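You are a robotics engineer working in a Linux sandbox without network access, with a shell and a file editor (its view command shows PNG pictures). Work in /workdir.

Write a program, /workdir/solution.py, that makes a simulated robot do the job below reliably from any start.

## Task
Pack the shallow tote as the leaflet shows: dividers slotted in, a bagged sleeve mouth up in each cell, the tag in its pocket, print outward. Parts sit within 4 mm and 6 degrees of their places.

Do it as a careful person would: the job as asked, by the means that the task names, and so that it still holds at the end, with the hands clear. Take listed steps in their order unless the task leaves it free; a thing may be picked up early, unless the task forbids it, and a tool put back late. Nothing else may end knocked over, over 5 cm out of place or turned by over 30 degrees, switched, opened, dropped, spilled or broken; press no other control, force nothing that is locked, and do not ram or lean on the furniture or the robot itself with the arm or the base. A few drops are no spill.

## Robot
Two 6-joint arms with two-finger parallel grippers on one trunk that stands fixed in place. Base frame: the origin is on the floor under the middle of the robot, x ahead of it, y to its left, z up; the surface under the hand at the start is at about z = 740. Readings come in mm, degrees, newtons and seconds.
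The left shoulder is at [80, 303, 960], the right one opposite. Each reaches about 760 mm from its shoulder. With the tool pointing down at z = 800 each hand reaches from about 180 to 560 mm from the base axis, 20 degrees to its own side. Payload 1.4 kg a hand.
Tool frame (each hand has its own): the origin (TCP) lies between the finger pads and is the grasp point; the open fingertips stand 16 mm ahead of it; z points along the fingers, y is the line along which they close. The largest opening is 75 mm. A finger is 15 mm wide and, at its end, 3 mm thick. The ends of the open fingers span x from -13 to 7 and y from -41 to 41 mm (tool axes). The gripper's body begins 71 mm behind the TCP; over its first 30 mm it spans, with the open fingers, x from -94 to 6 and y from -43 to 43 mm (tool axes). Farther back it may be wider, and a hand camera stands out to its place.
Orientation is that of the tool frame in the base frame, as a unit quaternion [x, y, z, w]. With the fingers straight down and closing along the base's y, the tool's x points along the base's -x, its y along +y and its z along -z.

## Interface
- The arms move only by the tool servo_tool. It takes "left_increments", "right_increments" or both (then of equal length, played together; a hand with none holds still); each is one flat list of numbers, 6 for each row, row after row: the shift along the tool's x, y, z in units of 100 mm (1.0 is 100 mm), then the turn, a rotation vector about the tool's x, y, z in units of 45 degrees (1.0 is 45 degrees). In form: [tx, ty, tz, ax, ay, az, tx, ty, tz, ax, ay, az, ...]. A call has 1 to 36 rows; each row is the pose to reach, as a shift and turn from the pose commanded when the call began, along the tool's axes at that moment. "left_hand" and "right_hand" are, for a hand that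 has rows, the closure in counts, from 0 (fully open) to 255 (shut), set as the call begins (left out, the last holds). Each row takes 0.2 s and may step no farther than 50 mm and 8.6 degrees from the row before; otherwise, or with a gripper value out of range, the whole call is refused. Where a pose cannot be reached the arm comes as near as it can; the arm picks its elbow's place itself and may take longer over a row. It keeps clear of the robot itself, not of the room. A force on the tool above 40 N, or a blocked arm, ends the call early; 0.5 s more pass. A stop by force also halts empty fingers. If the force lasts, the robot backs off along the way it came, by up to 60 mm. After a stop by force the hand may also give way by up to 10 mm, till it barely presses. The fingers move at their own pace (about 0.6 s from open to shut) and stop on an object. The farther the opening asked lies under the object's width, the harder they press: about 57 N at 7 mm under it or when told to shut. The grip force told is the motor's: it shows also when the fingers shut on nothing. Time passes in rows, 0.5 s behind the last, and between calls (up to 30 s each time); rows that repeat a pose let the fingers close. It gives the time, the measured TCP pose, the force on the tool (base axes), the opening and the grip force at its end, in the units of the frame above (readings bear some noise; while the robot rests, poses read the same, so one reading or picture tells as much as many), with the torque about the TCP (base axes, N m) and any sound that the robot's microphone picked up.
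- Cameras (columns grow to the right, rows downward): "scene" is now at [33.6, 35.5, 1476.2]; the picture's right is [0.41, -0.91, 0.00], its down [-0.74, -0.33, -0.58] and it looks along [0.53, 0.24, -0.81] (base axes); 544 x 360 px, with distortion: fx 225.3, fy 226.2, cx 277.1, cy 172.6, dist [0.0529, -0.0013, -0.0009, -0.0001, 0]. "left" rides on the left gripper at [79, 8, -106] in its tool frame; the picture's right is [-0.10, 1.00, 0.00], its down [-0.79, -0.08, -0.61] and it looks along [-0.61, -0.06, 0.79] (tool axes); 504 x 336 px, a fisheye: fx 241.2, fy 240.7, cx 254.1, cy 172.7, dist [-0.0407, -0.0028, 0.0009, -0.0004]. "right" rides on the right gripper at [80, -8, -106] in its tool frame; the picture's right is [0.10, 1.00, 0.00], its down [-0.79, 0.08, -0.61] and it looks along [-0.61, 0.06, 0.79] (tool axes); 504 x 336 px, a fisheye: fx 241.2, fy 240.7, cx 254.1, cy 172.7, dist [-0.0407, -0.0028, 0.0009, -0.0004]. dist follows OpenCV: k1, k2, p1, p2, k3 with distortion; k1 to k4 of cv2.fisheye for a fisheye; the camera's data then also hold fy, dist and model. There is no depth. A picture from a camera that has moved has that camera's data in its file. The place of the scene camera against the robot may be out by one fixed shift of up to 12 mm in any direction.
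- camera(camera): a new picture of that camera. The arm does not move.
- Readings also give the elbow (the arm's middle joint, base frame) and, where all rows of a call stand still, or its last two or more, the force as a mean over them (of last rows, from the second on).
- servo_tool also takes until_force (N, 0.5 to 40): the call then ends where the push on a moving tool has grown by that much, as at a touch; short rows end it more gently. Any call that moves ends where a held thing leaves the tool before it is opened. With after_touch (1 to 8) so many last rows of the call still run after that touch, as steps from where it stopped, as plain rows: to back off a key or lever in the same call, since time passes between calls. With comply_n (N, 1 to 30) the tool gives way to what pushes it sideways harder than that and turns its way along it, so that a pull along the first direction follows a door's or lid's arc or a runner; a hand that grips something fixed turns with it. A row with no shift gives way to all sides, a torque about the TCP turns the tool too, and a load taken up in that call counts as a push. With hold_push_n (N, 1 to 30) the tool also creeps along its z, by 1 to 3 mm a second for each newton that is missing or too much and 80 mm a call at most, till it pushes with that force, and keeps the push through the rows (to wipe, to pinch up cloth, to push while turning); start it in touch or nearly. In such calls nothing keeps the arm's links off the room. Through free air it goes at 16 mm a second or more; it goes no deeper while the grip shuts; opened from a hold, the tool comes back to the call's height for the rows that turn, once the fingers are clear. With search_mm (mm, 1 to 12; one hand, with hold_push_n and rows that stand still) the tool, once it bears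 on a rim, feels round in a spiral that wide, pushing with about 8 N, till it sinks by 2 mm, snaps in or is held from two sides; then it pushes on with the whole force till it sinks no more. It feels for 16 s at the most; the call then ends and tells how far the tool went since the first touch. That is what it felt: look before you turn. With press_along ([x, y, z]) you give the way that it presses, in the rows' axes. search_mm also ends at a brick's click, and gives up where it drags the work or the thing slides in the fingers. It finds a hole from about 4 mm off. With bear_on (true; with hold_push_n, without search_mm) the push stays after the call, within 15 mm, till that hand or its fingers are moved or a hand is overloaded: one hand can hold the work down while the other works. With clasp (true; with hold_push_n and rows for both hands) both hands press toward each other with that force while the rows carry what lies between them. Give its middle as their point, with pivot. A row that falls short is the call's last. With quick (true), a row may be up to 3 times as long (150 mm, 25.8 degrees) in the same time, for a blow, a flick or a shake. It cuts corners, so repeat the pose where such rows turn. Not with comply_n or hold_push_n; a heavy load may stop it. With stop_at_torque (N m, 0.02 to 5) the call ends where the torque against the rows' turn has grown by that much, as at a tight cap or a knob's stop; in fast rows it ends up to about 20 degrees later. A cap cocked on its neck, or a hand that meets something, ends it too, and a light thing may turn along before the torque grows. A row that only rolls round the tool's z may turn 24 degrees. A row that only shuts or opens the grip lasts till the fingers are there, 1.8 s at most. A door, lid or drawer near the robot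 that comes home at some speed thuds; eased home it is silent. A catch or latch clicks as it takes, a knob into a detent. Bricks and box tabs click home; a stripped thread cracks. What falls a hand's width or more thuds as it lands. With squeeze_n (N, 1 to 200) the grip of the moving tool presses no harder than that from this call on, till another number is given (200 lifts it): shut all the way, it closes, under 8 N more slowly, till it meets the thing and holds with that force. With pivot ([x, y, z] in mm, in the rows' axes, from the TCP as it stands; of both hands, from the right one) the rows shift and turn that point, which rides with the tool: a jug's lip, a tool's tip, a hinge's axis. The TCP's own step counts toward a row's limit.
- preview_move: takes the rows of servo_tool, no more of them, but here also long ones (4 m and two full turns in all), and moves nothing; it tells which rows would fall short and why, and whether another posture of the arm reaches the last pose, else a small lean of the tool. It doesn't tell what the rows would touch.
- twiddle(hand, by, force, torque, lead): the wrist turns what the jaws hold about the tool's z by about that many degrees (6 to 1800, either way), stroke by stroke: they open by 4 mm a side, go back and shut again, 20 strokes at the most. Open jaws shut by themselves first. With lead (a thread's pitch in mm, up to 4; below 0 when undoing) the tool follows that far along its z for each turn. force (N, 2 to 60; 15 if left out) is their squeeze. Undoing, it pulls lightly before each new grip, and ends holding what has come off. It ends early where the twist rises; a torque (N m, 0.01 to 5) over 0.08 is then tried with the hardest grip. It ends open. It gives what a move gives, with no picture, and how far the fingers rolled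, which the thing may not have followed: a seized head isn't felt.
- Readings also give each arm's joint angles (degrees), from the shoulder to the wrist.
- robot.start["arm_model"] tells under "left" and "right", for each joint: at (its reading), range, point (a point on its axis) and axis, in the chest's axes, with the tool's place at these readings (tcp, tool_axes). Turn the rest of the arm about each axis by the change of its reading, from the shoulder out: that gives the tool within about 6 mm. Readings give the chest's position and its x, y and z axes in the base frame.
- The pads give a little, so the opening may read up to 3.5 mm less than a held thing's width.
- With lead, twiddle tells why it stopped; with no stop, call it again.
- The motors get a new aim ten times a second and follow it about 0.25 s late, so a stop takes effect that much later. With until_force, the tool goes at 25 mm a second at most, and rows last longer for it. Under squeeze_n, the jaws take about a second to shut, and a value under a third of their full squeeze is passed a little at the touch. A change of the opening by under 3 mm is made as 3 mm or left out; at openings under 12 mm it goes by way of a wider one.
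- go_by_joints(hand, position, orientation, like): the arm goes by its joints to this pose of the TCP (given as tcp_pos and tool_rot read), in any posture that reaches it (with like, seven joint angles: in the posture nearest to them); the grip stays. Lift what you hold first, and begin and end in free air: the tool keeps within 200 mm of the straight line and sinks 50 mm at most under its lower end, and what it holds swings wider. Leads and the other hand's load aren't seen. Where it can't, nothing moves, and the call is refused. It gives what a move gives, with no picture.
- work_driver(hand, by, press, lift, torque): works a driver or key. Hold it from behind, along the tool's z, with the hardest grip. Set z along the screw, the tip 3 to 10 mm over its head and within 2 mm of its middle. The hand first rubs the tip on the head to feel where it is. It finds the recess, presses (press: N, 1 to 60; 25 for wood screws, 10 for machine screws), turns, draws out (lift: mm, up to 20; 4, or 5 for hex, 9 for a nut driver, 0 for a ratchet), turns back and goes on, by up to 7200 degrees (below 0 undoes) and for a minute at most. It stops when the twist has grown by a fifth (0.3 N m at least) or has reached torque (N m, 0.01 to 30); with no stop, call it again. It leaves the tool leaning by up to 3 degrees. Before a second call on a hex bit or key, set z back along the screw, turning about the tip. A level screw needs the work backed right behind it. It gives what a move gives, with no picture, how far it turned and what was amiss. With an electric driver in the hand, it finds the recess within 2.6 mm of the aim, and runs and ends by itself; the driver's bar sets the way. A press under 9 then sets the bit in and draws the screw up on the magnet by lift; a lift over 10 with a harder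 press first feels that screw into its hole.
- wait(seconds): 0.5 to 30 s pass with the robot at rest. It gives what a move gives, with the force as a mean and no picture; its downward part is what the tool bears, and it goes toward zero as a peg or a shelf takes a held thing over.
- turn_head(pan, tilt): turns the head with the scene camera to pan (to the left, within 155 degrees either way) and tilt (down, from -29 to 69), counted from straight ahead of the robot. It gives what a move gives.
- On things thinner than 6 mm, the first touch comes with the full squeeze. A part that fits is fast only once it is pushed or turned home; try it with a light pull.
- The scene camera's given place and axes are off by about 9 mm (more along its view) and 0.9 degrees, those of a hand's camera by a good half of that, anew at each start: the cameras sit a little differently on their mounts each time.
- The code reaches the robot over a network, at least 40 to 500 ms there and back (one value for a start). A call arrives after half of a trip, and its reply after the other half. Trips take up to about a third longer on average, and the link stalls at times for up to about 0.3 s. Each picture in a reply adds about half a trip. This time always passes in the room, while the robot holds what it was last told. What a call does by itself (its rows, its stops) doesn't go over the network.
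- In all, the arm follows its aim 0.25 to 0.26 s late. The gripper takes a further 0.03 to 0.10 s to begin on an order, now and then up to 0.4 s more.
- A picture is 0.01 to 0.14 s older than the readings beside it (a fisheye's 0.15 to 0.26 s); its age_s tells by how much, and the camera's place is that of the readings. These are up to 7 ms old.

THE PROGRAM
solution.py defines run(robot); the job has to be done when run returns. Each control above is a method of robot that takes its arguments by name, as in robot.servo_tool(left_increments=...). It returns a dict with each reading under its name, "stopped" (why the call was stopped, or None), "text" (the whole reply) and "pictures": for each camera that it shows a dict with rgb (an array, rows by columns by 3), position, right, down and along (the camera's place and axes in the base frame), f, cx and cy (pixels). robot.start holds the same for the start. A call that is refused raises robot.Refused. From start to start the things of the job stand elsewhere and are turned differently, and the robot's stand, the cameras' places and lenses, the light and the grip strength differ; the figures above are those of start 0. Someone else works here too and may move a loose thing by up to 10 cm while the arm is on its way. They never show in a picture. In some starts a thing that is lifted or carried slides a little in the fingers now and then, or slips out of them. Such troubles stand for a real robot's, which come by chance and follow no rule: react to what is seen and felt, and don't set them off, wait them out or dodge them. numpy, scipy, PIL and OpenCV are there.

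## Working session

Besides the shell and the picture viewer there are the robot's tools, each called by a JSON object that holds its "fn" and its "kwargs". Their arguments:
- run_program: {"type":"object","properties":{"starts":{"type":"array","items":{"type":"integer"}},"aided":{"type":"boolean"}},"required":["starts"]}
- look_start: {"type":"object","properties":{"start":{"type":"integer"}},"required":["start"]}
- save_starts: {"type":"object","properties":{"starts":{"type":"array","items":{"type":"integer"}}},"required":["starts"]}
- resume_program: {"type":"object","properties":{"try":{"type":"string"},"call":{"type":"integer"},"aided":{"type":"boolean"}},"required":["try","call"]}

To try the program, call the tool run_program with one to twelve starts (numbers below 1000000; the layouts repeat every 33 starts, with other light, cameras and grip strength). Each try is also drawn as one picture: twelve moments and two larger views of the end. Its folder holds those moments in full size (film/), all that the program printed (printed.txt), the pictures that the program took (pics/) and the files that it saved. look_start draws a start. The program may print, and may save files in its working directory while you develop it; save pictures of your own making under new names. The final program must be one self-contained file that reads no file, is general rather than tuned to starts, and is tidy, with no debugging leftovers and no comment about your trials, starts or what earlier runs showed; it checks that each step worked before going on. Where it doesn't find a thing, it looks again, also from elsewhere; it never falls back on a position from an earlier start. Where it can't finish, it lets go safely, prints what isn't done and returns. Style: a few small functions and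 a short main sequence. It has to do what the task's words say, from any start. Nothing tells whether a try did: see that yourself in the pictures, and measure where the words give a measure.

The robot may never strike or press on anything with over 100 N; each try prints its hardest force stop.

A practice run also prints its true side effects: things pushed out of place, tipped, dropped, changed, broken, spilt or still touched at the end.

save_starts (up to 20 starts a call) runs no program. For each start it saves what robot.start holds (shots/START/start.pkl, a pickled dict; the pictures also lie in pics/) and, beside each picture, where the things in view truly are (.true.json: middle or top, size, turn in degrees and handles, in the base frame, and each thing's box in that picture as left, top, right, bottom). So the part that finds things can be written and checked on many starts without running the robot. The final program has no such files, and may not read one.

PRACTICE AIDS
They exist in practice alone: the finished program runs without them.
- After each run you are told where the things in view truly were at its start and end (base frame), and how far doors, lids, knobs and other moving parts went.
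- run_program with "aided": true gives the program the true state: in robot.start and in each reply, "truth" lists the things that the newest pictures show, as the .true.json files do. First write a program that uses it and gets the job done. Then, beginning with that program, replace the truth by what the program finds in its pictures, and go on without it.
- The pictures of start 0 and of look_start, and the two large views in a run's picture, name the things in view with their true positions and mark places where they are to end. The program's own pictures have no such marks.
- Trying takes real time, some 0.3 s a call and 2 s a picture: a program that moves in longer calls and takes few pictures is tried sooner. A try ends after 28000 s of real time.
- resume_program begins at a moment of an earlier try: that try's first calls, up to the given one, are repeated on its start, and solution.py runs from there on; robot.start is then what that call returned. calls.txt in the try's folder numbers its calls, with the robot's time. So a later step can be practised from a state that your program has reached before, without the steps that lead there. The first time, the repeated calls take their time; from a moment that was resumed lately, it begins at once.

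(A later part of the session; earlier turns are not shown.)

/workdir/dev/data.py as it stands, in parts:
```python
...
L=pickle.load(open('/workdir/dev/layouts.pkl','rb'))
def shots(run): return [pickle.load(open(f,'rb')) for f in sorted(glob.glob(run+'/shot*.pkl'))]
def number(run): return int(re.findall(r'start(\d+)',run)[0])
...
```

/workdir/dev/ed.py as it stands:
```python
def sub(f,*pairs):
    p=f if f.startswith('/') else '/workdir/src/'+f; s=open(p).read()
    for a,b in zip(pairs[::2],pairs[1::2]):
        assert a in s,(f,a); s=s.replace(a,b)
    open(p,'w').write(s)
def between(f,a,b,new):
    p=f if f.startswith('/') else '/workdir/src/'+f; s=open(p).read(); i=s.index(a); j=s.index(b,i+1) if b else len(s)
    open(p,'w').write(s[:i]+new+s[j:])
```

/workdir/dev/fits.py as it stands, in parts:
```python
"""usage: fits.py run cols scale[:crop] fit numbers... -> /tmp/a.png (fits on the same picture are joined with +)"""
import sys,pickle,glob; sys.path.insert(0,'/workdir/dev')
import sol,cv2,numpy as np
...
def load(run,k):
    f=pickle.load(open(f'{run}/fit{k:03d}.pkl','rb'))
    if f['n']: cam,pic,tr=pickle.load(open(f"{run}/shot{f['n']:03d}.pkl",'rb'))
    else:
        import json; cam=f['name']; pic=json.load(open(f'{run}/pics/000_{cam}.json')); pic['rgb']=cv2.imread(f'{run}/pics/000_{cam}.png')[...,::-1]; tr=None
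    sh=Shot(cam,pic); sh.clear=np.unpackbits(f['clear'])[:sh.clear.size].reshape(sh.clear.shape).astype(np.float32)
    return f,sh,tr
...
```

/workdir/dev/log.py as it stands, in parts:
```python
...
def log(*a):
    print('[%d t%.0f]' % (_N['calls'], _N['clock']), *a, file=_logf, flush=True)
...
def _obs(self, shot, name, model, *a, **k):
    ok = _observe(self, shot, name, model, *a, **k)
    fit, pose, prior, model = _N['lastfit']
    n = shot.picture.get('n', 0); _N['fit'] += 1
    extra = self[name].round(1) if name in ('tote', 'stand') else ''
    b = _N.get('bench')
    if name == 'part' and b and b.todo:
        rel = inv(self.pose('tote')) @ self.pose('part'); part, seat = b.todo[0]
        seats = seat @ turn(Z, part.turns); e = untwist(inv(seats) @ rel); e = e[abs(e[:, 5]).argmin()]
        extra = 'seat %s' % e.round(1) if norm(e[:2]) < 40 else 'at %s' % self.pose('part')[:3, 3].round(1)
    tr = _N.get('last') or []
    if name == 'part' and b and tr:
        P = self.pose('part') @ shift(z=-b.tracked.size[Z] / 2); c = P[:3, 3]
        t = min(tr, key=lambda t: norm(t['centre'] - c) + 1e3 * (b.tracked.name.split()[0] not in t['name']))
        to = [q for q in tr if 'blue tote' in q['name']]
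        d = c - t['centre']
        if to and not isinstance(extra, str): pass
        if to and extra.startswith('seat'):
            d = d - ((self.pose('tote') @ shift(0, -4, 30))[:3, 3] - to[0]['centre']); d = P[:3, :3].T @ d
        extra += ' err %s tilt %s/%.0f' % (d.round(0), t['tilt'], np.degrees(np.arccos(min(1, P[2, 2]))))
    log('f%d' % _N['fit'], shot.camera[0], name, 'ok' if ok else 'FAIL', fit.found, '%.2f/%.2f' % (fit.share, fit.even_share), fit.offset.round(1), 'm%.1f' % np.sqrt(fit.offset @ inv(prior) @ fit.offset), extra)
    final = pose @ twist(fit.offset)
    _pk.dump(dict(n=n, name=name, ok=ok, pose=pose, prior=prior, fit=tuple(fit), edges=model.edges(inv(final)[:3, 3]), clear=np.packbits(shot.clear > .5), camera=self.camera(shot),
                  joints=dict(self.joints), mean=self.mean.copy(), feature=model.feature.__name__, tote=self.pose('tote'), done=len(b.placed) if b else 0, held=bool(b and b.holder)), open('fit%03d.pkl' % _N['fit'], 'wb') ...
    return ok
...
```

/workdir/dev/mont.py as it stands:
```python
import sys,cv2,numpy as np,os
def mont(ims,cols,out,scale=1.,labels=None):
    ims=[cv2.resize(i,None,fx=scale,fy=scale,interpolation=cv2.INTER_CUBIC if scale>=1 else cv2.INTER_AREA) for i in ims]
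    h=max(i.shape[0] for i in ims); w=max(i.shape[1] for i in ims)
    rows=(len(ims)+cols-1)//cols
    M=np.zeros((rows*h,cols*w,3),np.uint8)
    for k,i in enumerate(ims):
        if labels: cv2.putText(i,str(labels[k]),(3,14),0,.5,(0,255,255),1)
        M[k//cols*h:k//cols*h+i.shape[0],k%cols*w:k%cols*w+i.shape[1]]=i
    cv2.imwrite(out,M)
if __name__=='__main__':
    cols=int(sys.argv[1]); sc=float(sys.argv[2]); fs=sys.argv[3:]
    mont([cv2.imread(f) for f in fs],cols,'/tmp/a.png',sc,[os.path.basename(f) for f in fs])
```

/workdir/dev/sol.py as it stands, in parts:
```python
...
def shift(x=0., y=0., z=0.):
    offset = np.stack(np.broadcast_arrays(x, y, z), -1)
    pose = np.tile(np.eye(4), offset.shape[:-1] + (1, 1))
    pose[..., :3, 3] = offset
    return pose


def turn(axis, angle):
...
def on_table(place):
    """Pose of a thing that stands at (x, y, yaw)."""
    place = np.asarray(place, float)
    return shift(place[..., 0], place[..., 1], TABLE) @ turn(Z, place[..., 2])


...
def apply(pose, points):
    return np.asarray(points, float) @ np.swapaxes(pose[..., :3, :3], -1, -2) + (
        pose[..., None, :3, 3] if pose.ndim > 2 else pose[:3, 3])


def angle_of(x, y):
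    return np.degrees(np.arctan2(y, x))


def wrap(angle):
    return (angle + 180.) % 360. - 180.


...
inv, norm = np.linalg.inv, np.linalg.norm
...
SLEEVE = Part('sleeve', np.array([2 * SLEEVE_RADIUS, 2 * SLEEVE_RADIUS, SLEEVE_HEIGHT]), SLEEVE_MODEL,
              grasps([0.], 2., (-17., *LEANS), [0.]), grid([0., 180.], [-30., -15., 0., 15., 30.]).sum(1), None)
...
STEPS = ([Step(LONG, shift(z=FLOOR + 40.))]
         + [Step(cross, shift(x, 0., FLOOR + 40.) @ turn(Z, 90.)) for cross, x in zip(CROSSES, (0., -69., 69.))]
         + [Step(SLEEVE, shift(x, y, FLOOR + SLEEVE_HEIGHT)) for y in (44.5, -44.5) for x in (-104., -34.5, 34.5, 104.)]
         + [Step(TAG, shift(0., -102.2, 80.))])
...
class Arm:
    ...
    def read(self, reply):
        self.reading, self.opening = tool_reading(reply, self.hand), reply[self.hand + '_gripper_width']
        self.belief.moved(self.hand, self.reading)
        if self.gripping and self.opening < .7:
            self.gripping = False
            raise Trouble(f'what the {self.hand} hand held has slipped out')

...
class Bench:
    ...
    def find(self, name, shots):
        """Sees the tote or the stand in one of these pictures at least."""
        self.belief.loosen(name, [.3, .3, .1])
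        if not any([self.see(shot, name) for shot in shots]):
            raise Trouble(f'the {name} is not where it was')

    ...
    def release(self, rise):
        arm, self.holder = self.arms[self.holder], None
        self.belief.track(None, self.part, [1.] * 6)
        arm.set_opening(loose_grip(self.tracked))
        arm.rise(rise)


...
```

{"fn": "run_program", "kwargs": {"starts": [2,9,14,6], "aided": true}}

```text
start 2: the program ran to its end; ended at 770 s after 494 calls; force stops 0; side effects: none; picture: runs/018_start2/film.png
truly, at the start (base frame, mm): shallow blue tote middle [509.0, 57.0, 770.0], turned -13.0 degrees; long divider middle [521.0, -133.0, 768.0], turned -6.0 degrees; cross divider middle [566.0, -186.0, 768.0], turned -6.0 degrees; cross divider middle [561.0, -234.0, 768.0], turned -6.0 degrees; cross divider middle [556.0, -281.0, 768.0], turned -6.0 degrees; green tote tag middle [396.0, -228.0, 783.0], turned -96.0 degrees; small bagged sleeve middle [425.0, 351.0, 755.0], turned -158.0 degrees; small bagged sleeve middle [614.0, 304.0, 755.0], turned -88.0 degrees; small bagged sleeve middle [442.0, 435.0, 755.0], turned 99.0 degrees; small bagged sleeve middle [488.0, 267.0, 755.0], turned 11.0 degrees; small bagged sleeve middle [476.0, 533.0, 755.0], turned 82.0 degrees; small bagged sleeve middle [668.0, 523.0, 755.0], turned 151.0 degrees; small bagged sleeve middle [702.0, 246.0, 755.0], turned 19.0 degrees; small bagged sleeve middle [566.0, 408.0, 755.0], turned -136.0 degrees; divider stand middle [511.0, -204.0, 753.0], turned -96.0 degrees
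truly, at the end (base frame, mm): shallow blue tote middle [479.0, 107.0, 770.0], turned -81.0 degrees; long divider middle [483.0, 108.0, 764.0], turned -81.0 degrees; cross divider middle [483.0, 108.0, 764.0], turned 9.0 degrees; cross divider middle [472.0, 176.0, 764.0], turned 9.0 degrees; cross divider middle [494.0, 39.0, 764.0], turned 9.0 degrees; green tote tag middle [382.0, 93.0, 785.0], turned -81.0 degrees; small bagged sleeve middle [434.0, 135.0, 759.0], turned 121.0 degrees; small bagged sleeve middle [511.0, 216.0, 759.0], turned -154.0 degrees; small bagged sleeve middle [422.0, 203.0, 759.0], turned 3.0 degrees; small bagged sleeve middle [532.0, 81.0, 759.0], turned 50.0 degrees; small bagged sleeve middle [544.0, 12.0, 759.0], turned -13.0 degrees; small bagged sleeve middle [444.0, 67.0, 759.0], turned 41.0 degrees; small bagged sleeve middle [455.0, -1.0, 759.0], turned -46.0 degrees; small bagged sleeve middle [521.0, 150.0, 759.0], turned 159.0 degrees
t288 step 5 check_seated the sleeve is not in the middle of its seat
t544 step 11 check_seated the sleeve is not in the middle of its seat
t580 step 11 check_seated the sleeve is not in the middle of its seat
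errors 0.4 0.4 0.3 0.5 1.4 1.4 0.6 0.8 0.8 0.5 0.6 1.1 1.4
calls 494 shots 194 clock 769.5 real 620

start 9: the program ran to its end; ended at 754 s after 400 calls; force stops 0; side effects: none; picture: runs/018_start9/film.png
truly, at the start (base frame, mm): shallow blue tote middle [411.0, -116.0, 770.0], turned -93.0 degrees; long divider middle [413.0, -316.0, 768.0], turned 2.0 degrees; cross divider middle [465.0, -362.0, 768.0], turned 2.0 degrees; cross divider middle [466.0, -410.0, 768.0], turned 2.0 degrees; cross divider middle [468.0, -458.0, 768.0], turned 2.0 degrees; green tote tag middle [302.0, -427.0, 783.0], turned -88.0 degrees; small bagged sleeve middle [446.0, 437.0, 755.0], turned 46.0 degrees; small bagged sleeve middle [232.0, 15.0, 755.0], turned 171.0 degrees; small bagged sleeve middle [275.0, 240.0, 755.0], turned 71.0 degrees; small bagged sleeve middle [366.0, 123.0, 755.0], turned -157.0 degrees; small bagged sleeve middle [357.0, 279.0, 755.0], turned 127.0 degrees; small bagged sleeve middle [469.0, 276.0, 755.0], turned 176.0 degrees; small bagged sleeve middle [540.0, 89.0, 755.0], turned 72.0 degrees; small bagged sleeve middle [258.0, 93.0, 755.0], turned -69.0 degrees; divider stand middle [413.0, -388.0, 753.0], turned -88.0 degrees
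truly, at the end (base frame, mm): shallow blue tote middle [386.0, -44.0, 770.0], turned -143.0 degrees; long divider middle [387.0, -47.0, 764.0], turned 37.0 degrees; cross divider middle [387.0, -47.0, 764.0], turned -53.0 degrees; cross divider middle [442.0, -6.0, 764.0], turned -53.0 degrees; cross divider middle [332.0, -88.0, 764.0], turned -53.0 degrees; green tote tag middle [328.0, 35.0, 785.0], turned -143.0 degrees; small bagged sleeve middle [386.0, -105.0, 759.0], turned 37.0 degrees; small bagged sleeve middle [332.0, -32.0, 759.0], turned 58.0 degrees; small bagged sleeve middle [278.0, -75.0, 759.0], turned 152.0 degrees; small bagged sleeve middle [332.0, -144.0, 759.0], turned 119.0 degrees; small bagged sleeve middle [445.0, 49.0, 759.0], turned -2.0 degrees; small bagged sleeve middle [442.0, -63.0, 759.0], turned 62.0 degrees; small bagged sleeve middle [498.0, -21.0, 759.0], turned -26.0 degrees; small bagged sleeve middle [388.0, 9.0, 759.0], turned -108.0 degrees; divider stand middle [413.0, -387.0, 753.0], turned -88.0 degrees
t214 step 4 check_seated the sleeve is not in the middle of its seat
t259 step 4 check_seated the sleeve is not in the middle of its seat
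errors 1.4 1.4 1.5 1.5 0.9 1.3 2.2 1.3 2.0 1.2 2.1 0.9 1.2
calls 400 shots 160 clock 753.0 real 566

start 14: the program ran to its end; ended at 801 s after 475 calls; force stops 0; side effects: none; picture: runs/018_start14/film.png
truly, at the start (base frame, mm): shallow blue tote middle [535.0, -31.0, 770.0], turned 88.0 degrees; long divider middle [487.0, -279.0, 768.0], turned 21.0 degrees; cross divider middle [551.0, -306.0, 768.0], turned 21.0 degrees; cross divider middle [568.0, -351.0, 768.0], turned 21.0 degrees; cross divider middle [585.0, -396.0, 768.0], turned 21.0 degrees; green tote tag middle [418.0, -420.0, 783.0], turned -69.0 degrees; small bagged sleeve middle [366.0, 129.0, 755.0], turned 83.0 degrees; small bagged sleeve middle [440.0, 281.0, 755.0], turned 17.0 degrees; small bagged sleeve middle [634.0, 306.0, 755.0], turned 41.0 degrees; small bagged sleeve middle [353.0, -47.0, 755.0], turned -73.0 degrees; small bagged sleeve middle [685.0, 395.0, 755.0], turned -109.0 degrees; small bagged sleeve middle [526.0, 302.0, 755.0], turned -123.0 degrees; small bagged sleeve middle [399.0, 461.0, 755.0], turned -143.0 degrees; small bagged sleeve middle [449.0, 190.0, 755.0], turned 115.0 degrees; divider stand middle [511.0, -348.0, 753.0], turned -69.0 degrees
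truly, at the end (base frame, mm): shallow blue tote middle [454.0, 40.0, 770.0], turned 52.0 degrees; long divider middle [451.0, 42.0, 764.0], turned 52.0 degrees; cross divider middle [450.0, 42.0, 764.0], turned -38.0 degrees; cross divider middle [409.0, -13.0, 764.0], turned -38.0 degrees; cross divider middle [493.0, 97.0, 764.0], turned -38.0 degrees; green tote tag middle [532.0, -21.0, 785.0], turned 52.0 degrees; small bagged sleeve middle [423.0, -66.0, 759.0], turned 58.0 degrees; small bagged sleeve middle [435.0, 97.0, 759.0], turned 68.0 degrees; small bagged sleeve middle [548.0, 96.0, 759.0], turned 54.0 degrees; small bagged sleeve middle [350.0, -13.0, 759.0], turned -161.0 degrees; small bagged sleeve middle [505.0, 44.0, 759.0], turned -89.0 degrees; small bagged sleeve middle [394.0, 42.0, 759.0], turned -71.0 degrees; small bagged sleeve middle [479.0, 151.0, 759.0], turned 73.0 degrees; small bagged sleeve middle [464.0, -12.0, 759.0], turned -165.0 degrees; yellow grease tin middle [415.0, -845.0, 755.0], turned -100.0 degrees
t267 step 4 set_down what the right hand held has slipped out
t394 step 5 check_seated the sleeve is not in the middle of its seat
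t648 step 11 set_in_cell what the left hand held has slipped out
errors 0.5 1.0 1.3 0.4 2.0 0.9 2.0 1.1 1.4 0.7 2.8 2.2 0.8
calls 475 shots 182 clock 800.5 real 629

start 6: the program ran to its end; ended at 714 s after 430 calls; force stops 0; side effects: none; picture: runs/018_start6/film.png
truly, at the start (base frame, mm): shallow blue tote middle [425.0, 125.0, 770.0], turned 94.0 degrees; long divider middle [409.0, -128.0, 768.0], turned -5.0 degrees; cross divider middle [455.0, -180.0, 768.0], turned -5.0 degrees; cross divider middle [450.0, -228.0, 768.0], turned -5.0 degrees; cross divider middle [446.0, -275.0, 768.0], turned -5.0 degrees; green tote tag middle [285.0, -224.0, 783.0], turned -95.0 degrees; small bagged sleeve middle [262.0, 99.0, 755.0], turned -29.0 degrees; small bagged sleeve middle [194.0, 497.0, 755.0], turned -53.0 degrees; small bagged sleeve middle [236.0, 400.0, 755.0], turned -59.0 degrees; small bagged sleeve middle [360.0, 335.0, 755.0], turned -101.0 degrees; small bagged sleeve middle [366.0, 469.0, 755.0], turned 101.0 degrees; small bagged sleeve middle [277.0, 479.0, 755.0], turned 20.0 degrees; small bagged sleeve middle [207.0, 248.0, 755.0], turned 109.0 degrees; small bagged sleeve middle [219.0, 592.0, 755.0], turned -126.0 degrees; divider stand middle [400.0, -199.0, 753.0], turned -95.0 degrees; tote leaflet middle [656.0, 183.0, 873.0], turned -88.0 degrees
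truly, at the end (base frame, mm): shallow blue tote middle [372.0, 99.0, 770.0], turned 24.0 degrees; long divider middle [370.0, 102.0, 764.0], turned -156.0 degrees; cross divider middle [370.0, 102.0, 764.0], turned -66.0 degrees; cross divider middle [307.0, 74.0, 764.0], turned -66.0 degrees; cross divider middle [433.0, 130.0, 764.0], turned -66.0 degrees; green tote tag middle [413.0, 10.0, 785.0], turned 24.0 degrees; small bagged sleeve middle [258.0, 102.0, 759.0], turned 117.0 degrees; small bagged sleeve middle [356.0, 49.0, 759.0], turned 31.0 degrees; small bagged sleeve middle [419.0, 78.0, 759.0], turned 84.0 degrees; small bagged sleeve middle [447.0, 188.0, 759.0], turned 102.0 degrees; small bagged sleeve middle [321.0, 129.0, 759.0], turned -55.0 degrees; small bagged sleeve middle [293.0, 21.0, 759.0], turned 163.0 degrees; small bagged sleeve middle [483.0, 104.0, 759.0], turned -33.0 degrees; small bagged sleeve middle [383.0, 160.0, 759.0], turned 18.0 degrees; yellow grease tin middle [265.0, -695.0, 755.0], turned -100.0 degrees; blue bearing box middle [220.0, -790.0, 751.0], turned -84.0 degrees
t346 step 5 check_seated the sleeve is not in the middle of its seat
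errors 0.8 0.8 0.7 0.8 1.2 0.4 2.8 2.4 1.4 1.4 2.2 0.6 1.3
calls 430 shots 171 clock 714.0 real 577
```

```bash
cd /workdir; for r in 018_start2 018_start9; do echo "#### $r"; grep -B14 "!! check_seated" runs/$r/log.txt | grep -v "tote ok" | cut -c1-150; done
```

```text
#### 018_start2
[183 t281] f180 l tote FAIL 33 0.43/0.39 [-1.7 0.1 0 0 0 0.1] m1.8 [481.9 107.4 -80.4]
[184 t283] mv l 4 [521 147 778] miss [-0.2 -1.1 1] [-0.1 -0.1 0.1] room 82 w 47.0 
[185 t283] f182 l tote FAIL 25 0.33/0.00 [-0.1 0 0 0 0 0.1] m0.5 [481.9 107.3 -80.5]
[186 t285] mv l 3 [521 147 778] miss [0 0.3 1.4] [-0.3 0 0] room 82 w 47.0 
[187 t285] f184 l tote FAIL 22 0.29/0.00 [0 0 0 0 0 0] m0.3 [482 107.3 -80.4]
[188 t286] grip left 58.0 58.1
[189 t288] mv l 7 [522 146 834] miss [1.5 -0.8 0.7] [-0.4 -0.6 0.5] room 73 w 58.1 c
[189 t288] == check_seated step 5
[190 t288] f186 l tote FAIL 36 0.43/0.43 [-0.2 -0.1 0.1 0 0 0] m0.8 [482 107.3 -80.4]
[190 t288] f187 l part ok 55 0.38/0.36 [-2.8 1.4 0 0 0 0] m1.0 seat [-2.5 1.3 0 0 0 0] err [-2 0 0] tilt 0/0
[190 t288] !! check_seated the sleeve is not in the middle of its seat
--
[354 t534] f322 l tote FAIL 22 0.25/0.00 [0 0.1 -0.1 0 0 0] m0.7 [482.6 107.5 279.6]
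[355 t536] mv l 4 [509 217 779] miss [0.4 -0.2 -0.1] [-0.1 -0.1 0.2] room 107 w 47.0 
[356 t536] f324 l tote FAIL 23 0.26/0.00 [0 0.1 -0.1 0 0 0] m0.8 [482.7 107.4 279.6]
[357 t538] mv l 4 [510 217 779] miss [-2.2 0.5 -0.8] [0.3 0.7 -0.1] room 106 w 47.0 
[358 t538] f326 l tote FAIL 25 0.30/0.00 [0 0.1 -0.1 0 0 0] m0.7 [482.8 107.4 279.6]
[359 t540] mv l 4 [510 217 779] miss [0.1 -1.2 -0.3] [0 -0.1 0.1] room 106 w 47.0 
[360 t542] grip left 58.0 57.8
[361 t544] mv l 7 [510 216 834] miss [2 0.1 2.1] [-0.9 -0.4 0.3] room 96 w 57.8 c
[361 t544] == check_seated step 11
[362 t544] f329 l part ok 45 0.45/0.44 [3.6 -0.7 0.3 0 0 0] m1.3 seat [3.6 -0.7 0.2 0 0 0] err [-1 0 0] tilt 0/0
[362 t544] !! check_seated the sleeve is not in the middle of its seat
--
[379 t571] f345 l tote FAIL 23 0.27/0.00 [0 0.1 -0.1 0 0 0] m0.6 [483.5 108.1 279.6]
[380 t573] mv l 4 [510 217 778] miss [-1.6 0.5 -2] [0.3 0.4 -0.2] room 106 w 47.0 
[381 t573] f347 l tote FAIL 21 0.28/0.00 [0 0.1 -0.1 0 0 0] m0.6 [483.6 107.9 279.6]
[382 t575] mv l 4 [510 217 778] miss [1.9 -1.2 1.4] [-0.5 -0.2 0.2] room 106 w 47.0 
[383 t575] f349 l tote FAIL 22 0.25/0.00 [0 0.1 -0.1 0 0 0] m0.6 [483.7 107.7 279.6]
[384 t577] mv l 4 [511 217 778] miss [-0.1 0.5 -1.6] [0.1 0.1 -0.1] room 106 w 47.0 
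[385 t578] grip left 58.0 58.1
[386 t580] mv l 7 [510 217 832] miss [2.2 -0.9 3.4] [-0.7 -0.6 0.4] room 96 w 58.1 c
[386 t580] == check_seated step 11
[387 t580] f352 l part ok 43 0.43/0.41 [2.9 -0.4 0.3 0 0 0] m1.1 seat [2.9 -0.4 0.2 0 0 0] err [-1 0 0] tilt 0/0
[387 t580] !! check_seated the sleeve is not in the middle of its seat
#### 018_start9
[127 t205] f155 l tote FAIL 29 0.35/0.00 [0 0 -0.1 0 0 0] m0.5 [419.4 -119 266.8]
[128 t208] mv l 4 [470 -18 778] miss [0.5 0.4 0.5] [0 -0.1 0.3] room 56 w 47.1 
[129 t208] f157 l tote FAIL 28 0.33/0.00 [0 0 0 0 0 0] m0.4 [419.5 -119.3 266.8]
[130 t210] mv l 4 [470 -18 778] miss [-0.2 -0.3 1.6] [0 0 -0.1] room 56 w 47.1 
[131 t210] f159 l tote FAIL 29 0.34/0.00 [0 0 -0.1 0 0 0] m0.5 [419.5 -119.5 266.7]
[132 t212] grip left 58.0 58.0
[133 t214] mv l 7 [471 -19 835] miss [2.6 -2.6 2.2] [-0.5 -0.7 0.2] room 47 w 58.0 c
[133 t214] == check_seated step 4
[134 t214] f162 l part ok 80 0.77/0.73 [4 0 0.3 0 0 0] m1.4 seat [4 0 0.2 0 0 0] err [0 1 0] tilt 0/0
[134 t214] !! check_seated the sleeve is not in the middle of its seat
--
[151 t252] mv r 4 [469 -18 779] miss [1.1 -1.2 -0.5] [0 0 0] room 79 w 46.8 
[153 t255] mv r 4 [469 -18 779] miss [-0.1 0.2 1.4] [0.1 -0.1 -0.2] room 79 w 46.8 
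[155 t256] grip right 58.0 58.0
[156 t259] mv r 7 [470 -18 835] miss [1 2.4 2.9] [0.4 -0.7 -0.2] room 69 w 58.0 c
[156 t259] == check_seated step 4
[157 t259] f183 r part ok 80 0.55/0.44 [-7.1 -0.4 -0.3 0 0 0] m2.4 seat [-7.1 -0.4 -0.3 0 0 0] err [1 -1 0] tilt 0/0
[157 t259] !! check_seated the sleeve is not in the middle of its seat
```

```bash
cd /workdir; sed -n '/^\[11[7-9] /,/^\[160 /p' runs/018_start9/log.txt | cut -c1-150 | grep -v "FAIL .* \[4"; python dev/fits.py 018_start9 3 1.0 152+153 158+159 160+161+162 178 180 181+182+183
```

```text
[117 t190] f144 l tote ok 85 0.98/0.97 [4.6 -0.3 -0.9 0 0.2 -0.1] m3.3 [419.2 -118.2 266.8]
[117 t190] f146 l part ok 121 0.70/0.66 [0.9 -1.4 1.1 0.2 -0.1 0] m0.7 at [548 90.3 770.8] err [8 1 1] tilt 0/0
[118 t193] mv l 6 [548 90 795] miss [0.4 -0.3 -1.6] [0.4 -0.1 0] room 53 w 69.9 
[119 t193] f147 l part ok 108 0.62/0.58 [0.3 -2.7 0.7 0 -0.2 -0.2] m1.9 at [548 90 770.8] err [8 1 1] tilt 0/0
[120 t195] mv l 3 [548 90 773] miss [-1.7 -0.8 -1.8] [0.1 0.2 0.2] room 62 w 69.9 
[121 t196] mv l 1 [548 90 773] miss [0.1 0.6 -0.2] [-0.1 0 -0.1] room 64 w 69.9 
[122 t198] grip left 0.0 47.1
[122 t198] == set_in_cell step 4
[123 t202] mv l 11 [469 -17 844] miss [-4.1 2.8 -7.9] [0.5 1 -0.5] room 39 w 47.1 
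[124 t202] f148 l tote ok 130 1.00/1.00 [0.6 0.8 3 0.2 -0.3 0] m1.6 [419.1 -118.2 266.8]
[124 t202] f149 l tote ok 70 0.68/0.65 [-0.3 -0.1 0.1 -0.1 -0.1 0] m1.6 [419.1 -118.2 266.8]
[124 t202] f150 l part ok 76 0.60/0.59 [-0.4 0 0.5 0.2 -0.8 0] m0.7 seat [-3.1 -3.9 58.6 -0.5 0.5 0.2] err [1 1 1] tilt 2/1
[125 t205] mv l 8 [469 -17 780] miss [-2 0.1 -2] [0.4 0.5 0] room 49 w 47.1 
[126 t205] f151 l tote ok 87 0.91/0.81 [3.6 -0.3 1.7 0.2 -0.2 -0.1] m2.8 [419.3 -118.7 266.8]
[126 t205] f153 l part ok 22 0.50/0.50 [0.1 0 0.1 0 -0.1 0] m0.1 seat [-2.9 -0.6 1.6 -0.5 0.6 -0.1] err [-1 2 0] tilt 2/1
[127 t205] f154 l tote ok 93 0.96/0.92 [0.2 0.2 0 0 0 0] m0.6 [419.4 -119 266.8]
[128 t208] mv l 4 [470 -18 778] miss [0.5 0.4 0.5] [0 -0.1 0.3] room 56 w 47.1 
[129 t208] f156 l tote ok 99 0.99/0.98 [1.1 -0.4 0.6 0 0 -0.1] m1.3 [419.5 -119.3 266.8]
[130 t210] mv l 4 [470 -18 778] miss [-0.2 -0.3 1.6] [0 0 -0.1] room 56 w 47.1 
[131 t210] f158 l tote ok 101 0.99/0.98 [0.7 -0.3 0.5 0 -0.1 -0.1] m0.8 [419.5 -119.5 266.7]
[132 t212] grip left 58.0 58.0
[133 t214] mv l 7 [471 -19 835] miss [2.6 -2.6 2.2] [-0.5 -0.7 0.2] room 47 w 58.0 c
[133 t214] == check_seated step 4
[134 t214] f160 l tote ok 125 0.99/0.98 [-0.7 -0.1 1.1 0 -0.1 0] m1.4 [419.3 -119.1 266.7]
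[134 t214] f161 l tote ok 69 0.62/0.56 [-0.2 -0.1 0 0 0 0] m1.4 [419.3 -118.9 266.7]
[134 t214] f162 l part ok 80 0.77/0.73 [4 0 0.3 0 0 0] m1.4 seat [4 0 0.2 0 0 0] err [0 1 0] tilt 0/0
[134 t214] !! check_seated the sleeve is not in the middle of its seat
[134 t214] !! set_in_cell the sleeve is not in the middle of its seat
[134 t214] == recover step 4
[134 t214] == survey step 4
[135 t220] mv r 20 [135 -580 990] miss [-2.1 1 -1.9] [-0.1 -0.1 0] room 48 w 14.0 
[136 t227] mv l 33 [135 580 990] miss [1.7 -0.1 -9.3] [1 0.2 -0.1] room 35 w 58.0 
[138 t229] f163 s tote ok 177 0.99/0.99 [-3.7 4.8 0.1 0 0 -0.2] m0.5 [419.3 -118.5 266.8]
[138 t229] f164 s stand ok 206 0.87/0.79 [-0.1 1.3 0.2 0 0 0.2] m0.3 [414.9 -388.9 1.6]
[138 t229] == take_sleeve step 4
[139 t231] grip right 57.0 56.7
[140 t238] mv r 30 [470 -21 836] miss [0.6 1.5 2.1] [-0.1 0.2 0.1] room 49 w 56.7 
[141 t238] f165 r tote ok 73 1.00/1.00 [-0.3 -0.1 0 -0.1 0.1 -0.2] m0.6 [419.3 -118.5 266.7]
[141 t238] f166 r tote ok 39 0.70/0.47 [0 0 0.1 0 0 0] m0.4 [419.3 -118.6 266.7]
[141 t238] f167 r part ok 70 0.51/0.49 [-0.5 -0.7 -0.5 0 0 0] m0.4 seat [-4 -2.5 -0.3 -0.1 0 0] err [0 -2 0] tilt 0/0
[142 t241] mv r 6 [471 -22 798] miss [0.6 0.2 0.3] [0.1 0.2 -0.1] room 73 w 56.7 
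[143 t241] f168 r part ok 65 0.58/0.44 [-1 -0.4 0.5 -0.1 0 -0.1] m0.9 seat [-4.4 -2.6 0.1 -0.1 0 0] err [0 -2 0] tilt 0/0
[144 t243] mv r 3 [471 -22 776] miss [2.1 -0.1 0.9] [-0.1 -0.1 0] room 83 w 56.7 
[145 t244] grip right 0.0 46.8
[145 t244] == set_in_cell step 4
[146 t247] mv r 5 [470 -17 844] miss [-3.2 -3.1 -6.6] [-0.5 0.9 0.3] room 61 w 46.8 
[147 t247] f169 r tote ok 61 1.00/1.00 [-0.8 -0.2 0.1 0 0.1 0] m0.5 [419.3 -118.5 266.7]
[147 t247] f170 r tote ok 30 0.62/0.47 [0 0 0 0 0 0] m0.4 [419.3 -118.5 266.7]
[147 t247] f171 r part ok 92 0.72/0.69 [1.4 0.1 -0.7 0 -1.3 0] m1.2 seat [-3.5 2.1 60.7 0.5 -0.4 -0.2] err [1 -2 0] tilt 1/1
[148 t250] mv r 8 [469 -18 781] miss [-2.6 -1.1 -3] [-0.3 0.2 0.3] room 72 w 46.8 
[149 t250] f172 r tote ok 51 0.98/0.96 [-1.2 -0.6 0.2 0 0.2 0.1] m1.1 [419.2 -118.5 266.7]
[149 t250] f173 r tote ok 30 0.71/0.56 [0.1 -0.2 0 0 0 0] m0.6 [419 -118.6 266.7]
[149 t250] f174 r part ok 36 0.47/0.42 [-0.1 0 0 0 -0.3 0] m0.3 seat [-3.3 1.1 1.8 0.3 0.1 -0.3] err [1 -2 -1] tilt 1/0
[150 t250] f175 r tote ok 52 1.00/1.00 [-0.1 0.1 0 0 0 0] m0.3 [419 -118.6 266.7]
[150 t250] f176 r tote ok 31 0.74/0.60 [0.1 -0.2 0 0 0 0] m0.6 [418.9 -118.7 266.7]
[151 t252] mv r 4 [469 -18 779] miss [1.1 -1.2 -0.5] [0 0 0] room 79 w 46.8 
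[152 t252] f177 r tote ok 52 1.00/1.00 [-0.1 0.2 0 0 0 0] m0.2 [418.9 -118.7 266.7]
[152 t252] f178 r tote ok 30 0.71/0.64 [0.2 -0.1 0 0 0 0] m0.5 [418.8 -118.8 266.7]
[153 t255] mv r 4 [469 -18 779] miss [-0.1 0.2 1.4] [0.1 -0.1 -0.2] room 79 w 46.8 
[154 t255] f179 r tote ok 53 1.00/1.00 [-0.4 -0.2 0.1 0 0.1 0] m0.7 [418.8 -118.7 266.7]
[154 t255] f180 r tote ok 33 0.77/0.65 [0.1 -0.1 0 0 0 0] m0.4 [418.7 -118.8 266.7]
[155 t256] grip right 58.0 58.0
[156 t259] mv r 7 [470 -18 835] miss [1 2.4 2.9] [0.4 -0.7 -0.2] room 69 w 58.0 c
[156 t259] == check_seated step 4
[157 t259] f181 r tote ok 74 1.00/1.00 [-0.5 0 0 0 0.1 0] m0.3 [418.7 -118.7 266.7]
[157 t259] f182 r tote ok 39 0.70/0.45 [0 0 0.1 0 0 0] m0.4 [418.7 -118.7 266.7]
[157 t259] f183 r part ok 80 0.55/0.44 [-7.1 -0.4 -0.3 0 0 0] m2.4 seat [-7.1 -0.4 -0.3 0 0 0] err [1 -1 0] tilt 0/0
[157 t259] !! check_seated the sleeve is not in the middle of its seat
[157 t259] !! set_in_cell the sleeve is not in the middle of its seat
[157 t259] == recover step 4
[157 t259] == survey step 4
[158 t267] mv r 31 [135 -580 990] miss [-1 3 -4.4] [-1 0.4 0] room 48 w 58.0 
[160 t268] f184 s tote ok 176 0.99/0.99 [-3.6 5 0.1 0 0 -0.3] m0.5 [419.1 -118.9 266.7]
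```

View /tmp/a.png

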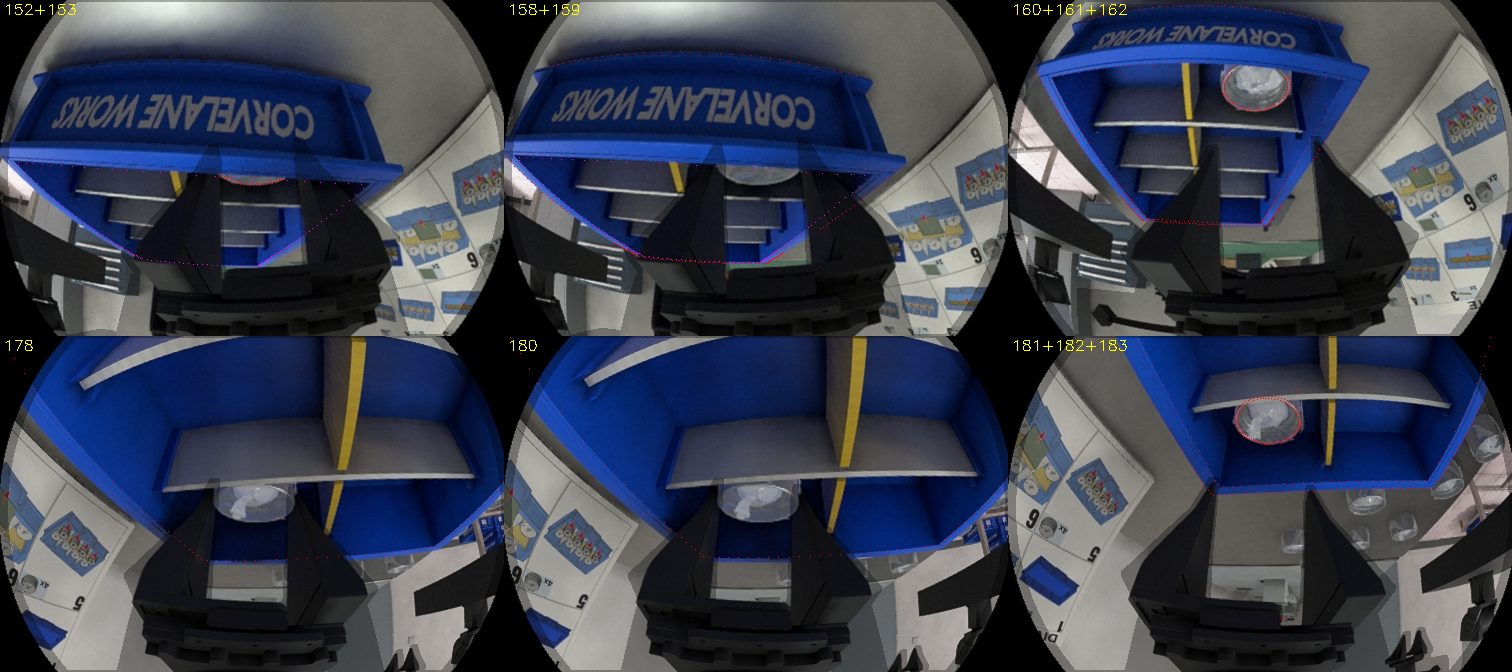

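```bash
cd /workdir; cat > dev/release.py <<'E'
"""sleeve's true offset in its cell just before and after each release, in the tool's heading. usage: release.py run..."""
import sys,pickle,glob,re; sys.path.insert(0,'/workdir/dev')
from sol import *
import fits
np.set_printoptions(precision=1,suppress=True,linewidth=200)
for run in sys.argv[1:]:
    run=fits.find(run); lines=open(run+'/log.txt').read().split('\n'); ns=sorted(int(p.split('shot')[-1][:-4]) for p in glob.glob(run+'/shot*.pkl'))
    for i,l in enumerate(lines):
        m=re.match(r'\[(\d+) .*== check_seated step (\d+)',l)
        if not m or STEPS[int(m[2])].part is not SLEEVE: continue
        n=int(m[1]); seat=STEPS[int(m[2])].seat; out=[]
        for k in (max(q for q in ns if q<n),min(q for q in ns if q>n)):
            cam,pic,tr=pickle.load(open(f'{run}/shot{k:03d}.pkl','rb')); to=[t for t in tr if 'blue tote' in t['name']]
            if not to: break
            T=on_table([*to[0]['centre'][:2],to[0]['yaw']])@shift(0,4.); c=apply(T@seat,[0,0,-15.])
            ss=[t for t in tr if 'sleeve' in t['name']]
            if not ss: break
            t=min(ss,key=lambda t:norm(t['centre']-c)); r=np.array(pic['right']); H=turn(Z,angle_of(r[0],r[1])+90)
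            out.append((apply(inv(H),t['centre']-c),t['tilt'],t['yaw'],np.degrees(np.arccos(-pic['along'][2]))-37.7))
        if len(out)==2 and norm(out[0][0])<15: print(run[-11:],'step',m[2],cam[0],'lean %3.0f'%out[0][3],'before',out[0][0],'tilt',out[0][1],'moved',out[1][0]-out[0][0],'turned',wrap(out[1][2]-out[0][2]))
E
python dev/release.py 018_start2 018_start9 018_start14 018_start6
```

```text
/018_start2 step 4 l lean  24 before [-2.   1.3  0. ] tilt 1 moved [-1.   0.3  0. ] turned 0.0
/018_start2 step 5 l lean  24 before [-2.7  0.3  4. ] tilt 1 moved [ 3.8 -1.2 -4. ] turned -1.0
/018_start2 step 5 l lean  24 before [-0.5 -1.4  2. ] tilt 1 moved [ 1.9  1.1 -2. ] turned 0.0
/018_start2 step 6 l lean  24 before [ 0.6 -0.   3. ] tilt 2 moved [-0. -0. -3.] turned 0.0
/018_start2 step 7 l lean  24 before [-0.4 -1.8  1. ] tilt 1 moved [-1.6  1.6 -1. ] turned 0.0
/018_start2 step 8 l lean  -1 before [-0.4  0.7  3. ] tilt 1 moved [-0. -0. -3.] turned 0.0
/018_start2 step 9 l lean  -0 before [ 0.1 -0.5  3. ] tilt 1 moved [ 0.  0. -3.] turned 0.0
/018_start2 step 10 l lean  25 before [0.3 0.5 2. ] tilt 0 moved [-0.  0. -2.] turned 0.0
/018_start2 step 11 l lean  25 before [1.  0.5 3. ] tilt 1 moved [-0.  0. -3.] turned 0.0
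/018_start2 step 11 l lean  24 before [ 1.1 -0.1  0. ] tilt 0 moved [-0. -0.  0.] turned 0.0
/018_start2 step 11 l lean  25 before [ 1.1 -0.1  0. ] tilt 0 moved [0. 0. 0.] turned 0.0
/018_start2 step 11 l lean  24 before [ 1.1 -0.1  0. ] tilt 0 moved [-0. -0.  0.] turned 0.0
/018_start2 step 11 l lean  24 before [ 1.1 -0.1  0. ] tilt 0 moved [0. 0. 0.] turned 0.0
/018_start9 step 4 l lean  23 before [-2.2  1.1  5. ] tilt 1 moved [-2.1 -0.8 -5. ] turned 0.0
/018_start9 step 4 r lean  23 before [ 1.6 -1.6  5. ] tilt 1 moved [ 6.1  0.1 -5. ] turned 0.0
/018_start9 step 4 r lean  23 before [ 0.5 -0.8  3. ] tilt 1 moved [-2.  -0.4 -3. ] turned -1.0
/018_start9 step 5 l lean  23 before [-0.2 -0.7  6. ] tilt 1 moved [ 0.3  0.9 -6. ] turned 0.0
/018_start9 step 6 l lean  23 before [1.6 0.5 5. ] tilt 1 moved [-0.  1. -5.] turned 0.0
/018_start9 step 7 l lean  24 before [1.9 1.3 4. ] tilt 1 moved [-0.9 -0.5 -4. ] turned 0.0
/018_start9 step 8 l lean   1 before [-1.1 -1.6  3. ] tilt 1 moved [ 0. -0. -3.] turned 0.0
/018_start9 step 9 r lean   7 before [2.9 0.8 5. ] tilt 1 moved [-0.  0. -5.] turned 0.0
/018_start9 step 10 r lean  23 before [ 0.2 -1.1  2. ] tilt 1 moved [ 0.5 -0.9 -2. ] turned 0.0
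/018_start9 step 11 l lean  -1 before [0.9 0.4 3. ] tilt 0 moved [ 0. -0. -3.] turned 0.0
/018_start9 step 11 r lean  23 before [ 0.9 -0.1  0. ] tilt 0 moved [-0. -0.  0.] turned 0.0
018_start14 step 4 l lean  26 before [-1.2  1.3  3. ] tilt 0 moved [-0. -0. -3.] turned 0.0
018_start14 step 5 l lean  25 before [-1.8 -1.6  5. ] tilt 0 moved [ 4.6 -2.  -5. ] turned -1.0
018_start14 step 5 r lean  24 before [ 2.1 -0.9  1. ] tilt 2 moved [-1.3  0.6 -1. ] turned 0.0
018_start14 step 6 l lean  -2 before [ 0.8 -0.7  3. ] tilt 1 moved [-0. -0. -3.] turned 0.0
018_start14 step 7 l lean  -0 before [-0.1 -1.4  3. ] tilt 1 moved [ 0. -0. -3.] turned 0.0
018_start14 step 8 r lean  24 before [-1.4  0.1  3. ] tilt 0 moved [-0.7 -0.7 -3. ] turned 0.0
018_start14 step 9 l lean  21 before [ 1.3 -1.5  3. ] tilt 2 moved [-0.4  2.2 -3. ] turned 0.0
018_start14 step 10 l lean  21 before [-0.7  0.5  5. ] tilt 1 moved [ 1.4 -2.5 -5. ] turned 0.0
018_start14 step 11 l lean  21 before [1.2 0.7 3. ] tilt 1 moved [ 1.  -0.3 -3. ] turned 0.0
/018_start6 step 4 l lean   0 before [-1.8  0.6  2. ] tilt 1 moved [ 0.4 -0.9 -2. ] turned 0.0
/018_start6 step 5 l lean   0 before [0.  0.7 4. ] tilt 1 moved [-2.6 -2.6 -4. ] turned -1.0
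/018_start6 step 5 r lean  16 before [0.9 0.3 2. ] tilt 1 moved [-1.  0. -2.] turned 0.0
/018_start6 step 6 l lean   0 before [-0.7  0.6  4. ] tilt 2 moved [ 0.7  0.5 -4. ] turned 0.0
/018_start6 step 7 l lean  -0 before [0.7 1.  3. ] tilt 0 moved [ 1.   0.2 -3. ] turned 0.0
/018_start6 step 8 l lean   8 before [0.5 0.3 6. ] tilt 1 moved [-0.4  2.  -6. ] turned 1.0
/018_start6 step 9 l lean   0 before [0.2 2.3 1. ] tilt 1 moved [-1.4 -1.8 -1. ] turned 0.0
/018_start6 step 10 l lean   0 before [0.1 1.9 3. ] tilt 1 moved [ 0.2 -1.  -3. ] turned 0.0
/018_start6 step 11 l lean   1 before [-0.5 -2.5  4. ] tilt 1 moved [ 0. -0. -4.] turned 0.0
```

```bash
cd /workdir; python - <<'E'
import sys; sys.path.insert(0,'dev')
from ed import *
sub('/workdir/dev/log.py',"part, seat = b.todo[0]\n","part, seat = min([s for s in STEPS if s.part is b.tracked], key=lambda s: norm((s.seat - rel)[:2, 3]))\n","if name == 'part' and b and b.todo:","if name == 'part' and b:")
E
for r in 018_start2 018_start9 018_start14 018_start6; do echo "#### $r"; awk '/== check_sleeves/{p=1} /== (take|recover|plan|survey)/{p=0} p' runs/$r/log.txt | grep -E "part|check_sl" | cut -c1-150 | awk '/check_sl/{printf "\n"; next} {printf "%s %s %s %s %s %s | ", $3, $6, $7, $9, $10, substr($0,index($0,"err"),12)}'; echo; done
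```

```text
#### 018_start2

f308 ok 75 [3.1 -0.6 err [-2 0 0] | 
f374 ok 72 [0.2 -0.9 err [-2 0 0] | f375 ok 64 [1.5 0.8 err [-1 1 0] | f378 ok 79 [-1.2 0.1 err [-1 1 0] | f379 ok 68 [-0.3 0.3 err [-1 0 0] | f382 ok 65 [0.1 0 err [0 1 0]  | f383 ok 71 [0.5 -0.3 err [0 -1 0] | f386 ok 66 [2.8 0.6 err [1 1 0]  | 
f410 ok 65 [-0.1 -1.1 err [-2 0 0] | f411 ok 71 [2 0.7 err [-1 1 0] | f414 ok 76 [-1.1 0 err [-1 1 0] | f415 ok 64 [-0.2 0.4 err [-1 0 0] | f418 ok 64 [-0.2 0.3 err [0 1 0]  | f419 ok 80 [0.6 -0.2 err [0 -1 0] | f422 ok 62 [-1 -0.8 err [0 0 0]  | f423 ok 69 [0.8 0.8 err [1 1 0]  | 
f463 ok 77 [0.1 -0.8 err [-1 2 0] | f464 ok 71 [1.6 0.7 err [-1 3 0] | f467 ok 81 [-1.4 0 err [0 3 0]  | f468 ok 69 [-0.3 0.4 err [-1 2 0] | f471 ok 58 [-0.7 0.6 err [1 3 0]  | f472 ok 71 [0.6 -0.1 err [1 0 0]  | f475 ok 61 [-1 -1 err [1 1 0]  | f476 ok 64 [1 0.4 err [1 2 0]  | 
#### 018_start9

f326 ok 80 [-0.9 0.2 err [6 -2 0] | f327 ok 77 [0.5 0.8 err [6 -1 0] | f330 ok 85 [0.3 0.8 err [6 -2 0] | f331 ok 98 [2.9 0 err [6 -1 0] | 
f351 ok 79 [-0.9 0.3 err [7 -1 0] | f352 ok 91 [0.1 0.8 err [7 0 0]  | f355 ok 93 [0.6 0.9 err [6 -2 0] | f356 ok 95 [1 -0.8 err [7 -1 0] | f359 ok 95 [1.3 0.4 err [6 -1 0] | f360 ok 111 [0.8 -0.3 err [7 -1 0] | f363 ok 86 [-1.8 0.1 err [6 -1 0] | f364 ok 82 [0.6 1.2 err [6 0 0]  | 
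f392 ok 83 [-0.9 0.3 err [7 -1 0] | f393 ok 73 [0.7 1.1 err [6 -1 0] | f396 ok 86 [0.4 0.8 err [6 -2 0] | f397 ok 89 [0.9 -0.7 err [6 -1 0] | f400 ok 80 [1.1 0.4 err [6 -1 0] | f401 ok 107 [0.7 -0.3 err [7 -1 0] | f404 ok 80 [-1.8 0.1 err [6 -1 0] | f405 ok 83 [0.7 1.2 err [6 -1 0] | 
#### 018_start14

f386 ok 107 [-0.9 0.8 err [7 -10 0 | f387 ok 93 [1.7 -0.1 err [5 -12 0 | f390 ok 88 [-0.9 0.3 err [7 -12 0 | f391 ok 82 [-0.5 0.8 err [6 -14 0 | f394 ok 87 [-1 1.4 err [9 -13 0 | f395 ok 82 [0.8 2.3 err [8 -14 0 | f398 ok 84 [-0.3 -0.4 err [11 -13  | f399 ok 71 [-2 0.6 err [8 -16 0 | 
f431 ok 104 [-0.9 0.8 err [6 -10 0 | f432 ok 74 [1.6 -0.1 err [4 -12 0 | f435 ok 89 [-1 0.4 err [6 -11 0 | f436 ok 97 [-0.4 0.6 err [5 -13 0 | f439 ok 90 [-0.9 1.2 err [8 -12 0 | f440 ok 88 [0.8 2.4 err [7 -13 0 | f443 ok 98 [-0.3 -0.3 err [9 -13 0 | f444 ok 77 [-2 0.7 err [7 -15 0 | 
#### 018_start6

f359 ok 103 [1.5 0.7 err [7 -2 0] | f360 ok 80 [0.9 1.8 err [7 -2 0] | f363 ok 95 [1 0.3 err [8 -2 0] | f364 ok 101 [0.2 1 err [7 -3 0] | f367 ok 111 [0.6 2.5 err [8 -3 0] | f368 ok 97 [0.8 1.9 err [8 -3 0] | f371 ok 108 [1.6 2 err [9 -3 0] | f372 ok 106 [0 -0.9 err [8 -4 0] | 
f406 ok 103 [1.5 0.6 err [7 -2 0] | f407 ok 84 [1.1 1.8 err [7 -2 0] | f410 ok 96 [1 0.3 err [8 -2 0] | f411 ok 98 [0.2 1 err [7 -3 0] | f414 ok 112 [0.6 2.5 err [8 -3 0] | f415 ok 96 [0.7 1.9 err [7 -3 0] | f418 ok 113 [1.7 2 err [9 -4 0] | f419 ok 106 [0.1 -0.8 err [8 -4 0] | 
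```

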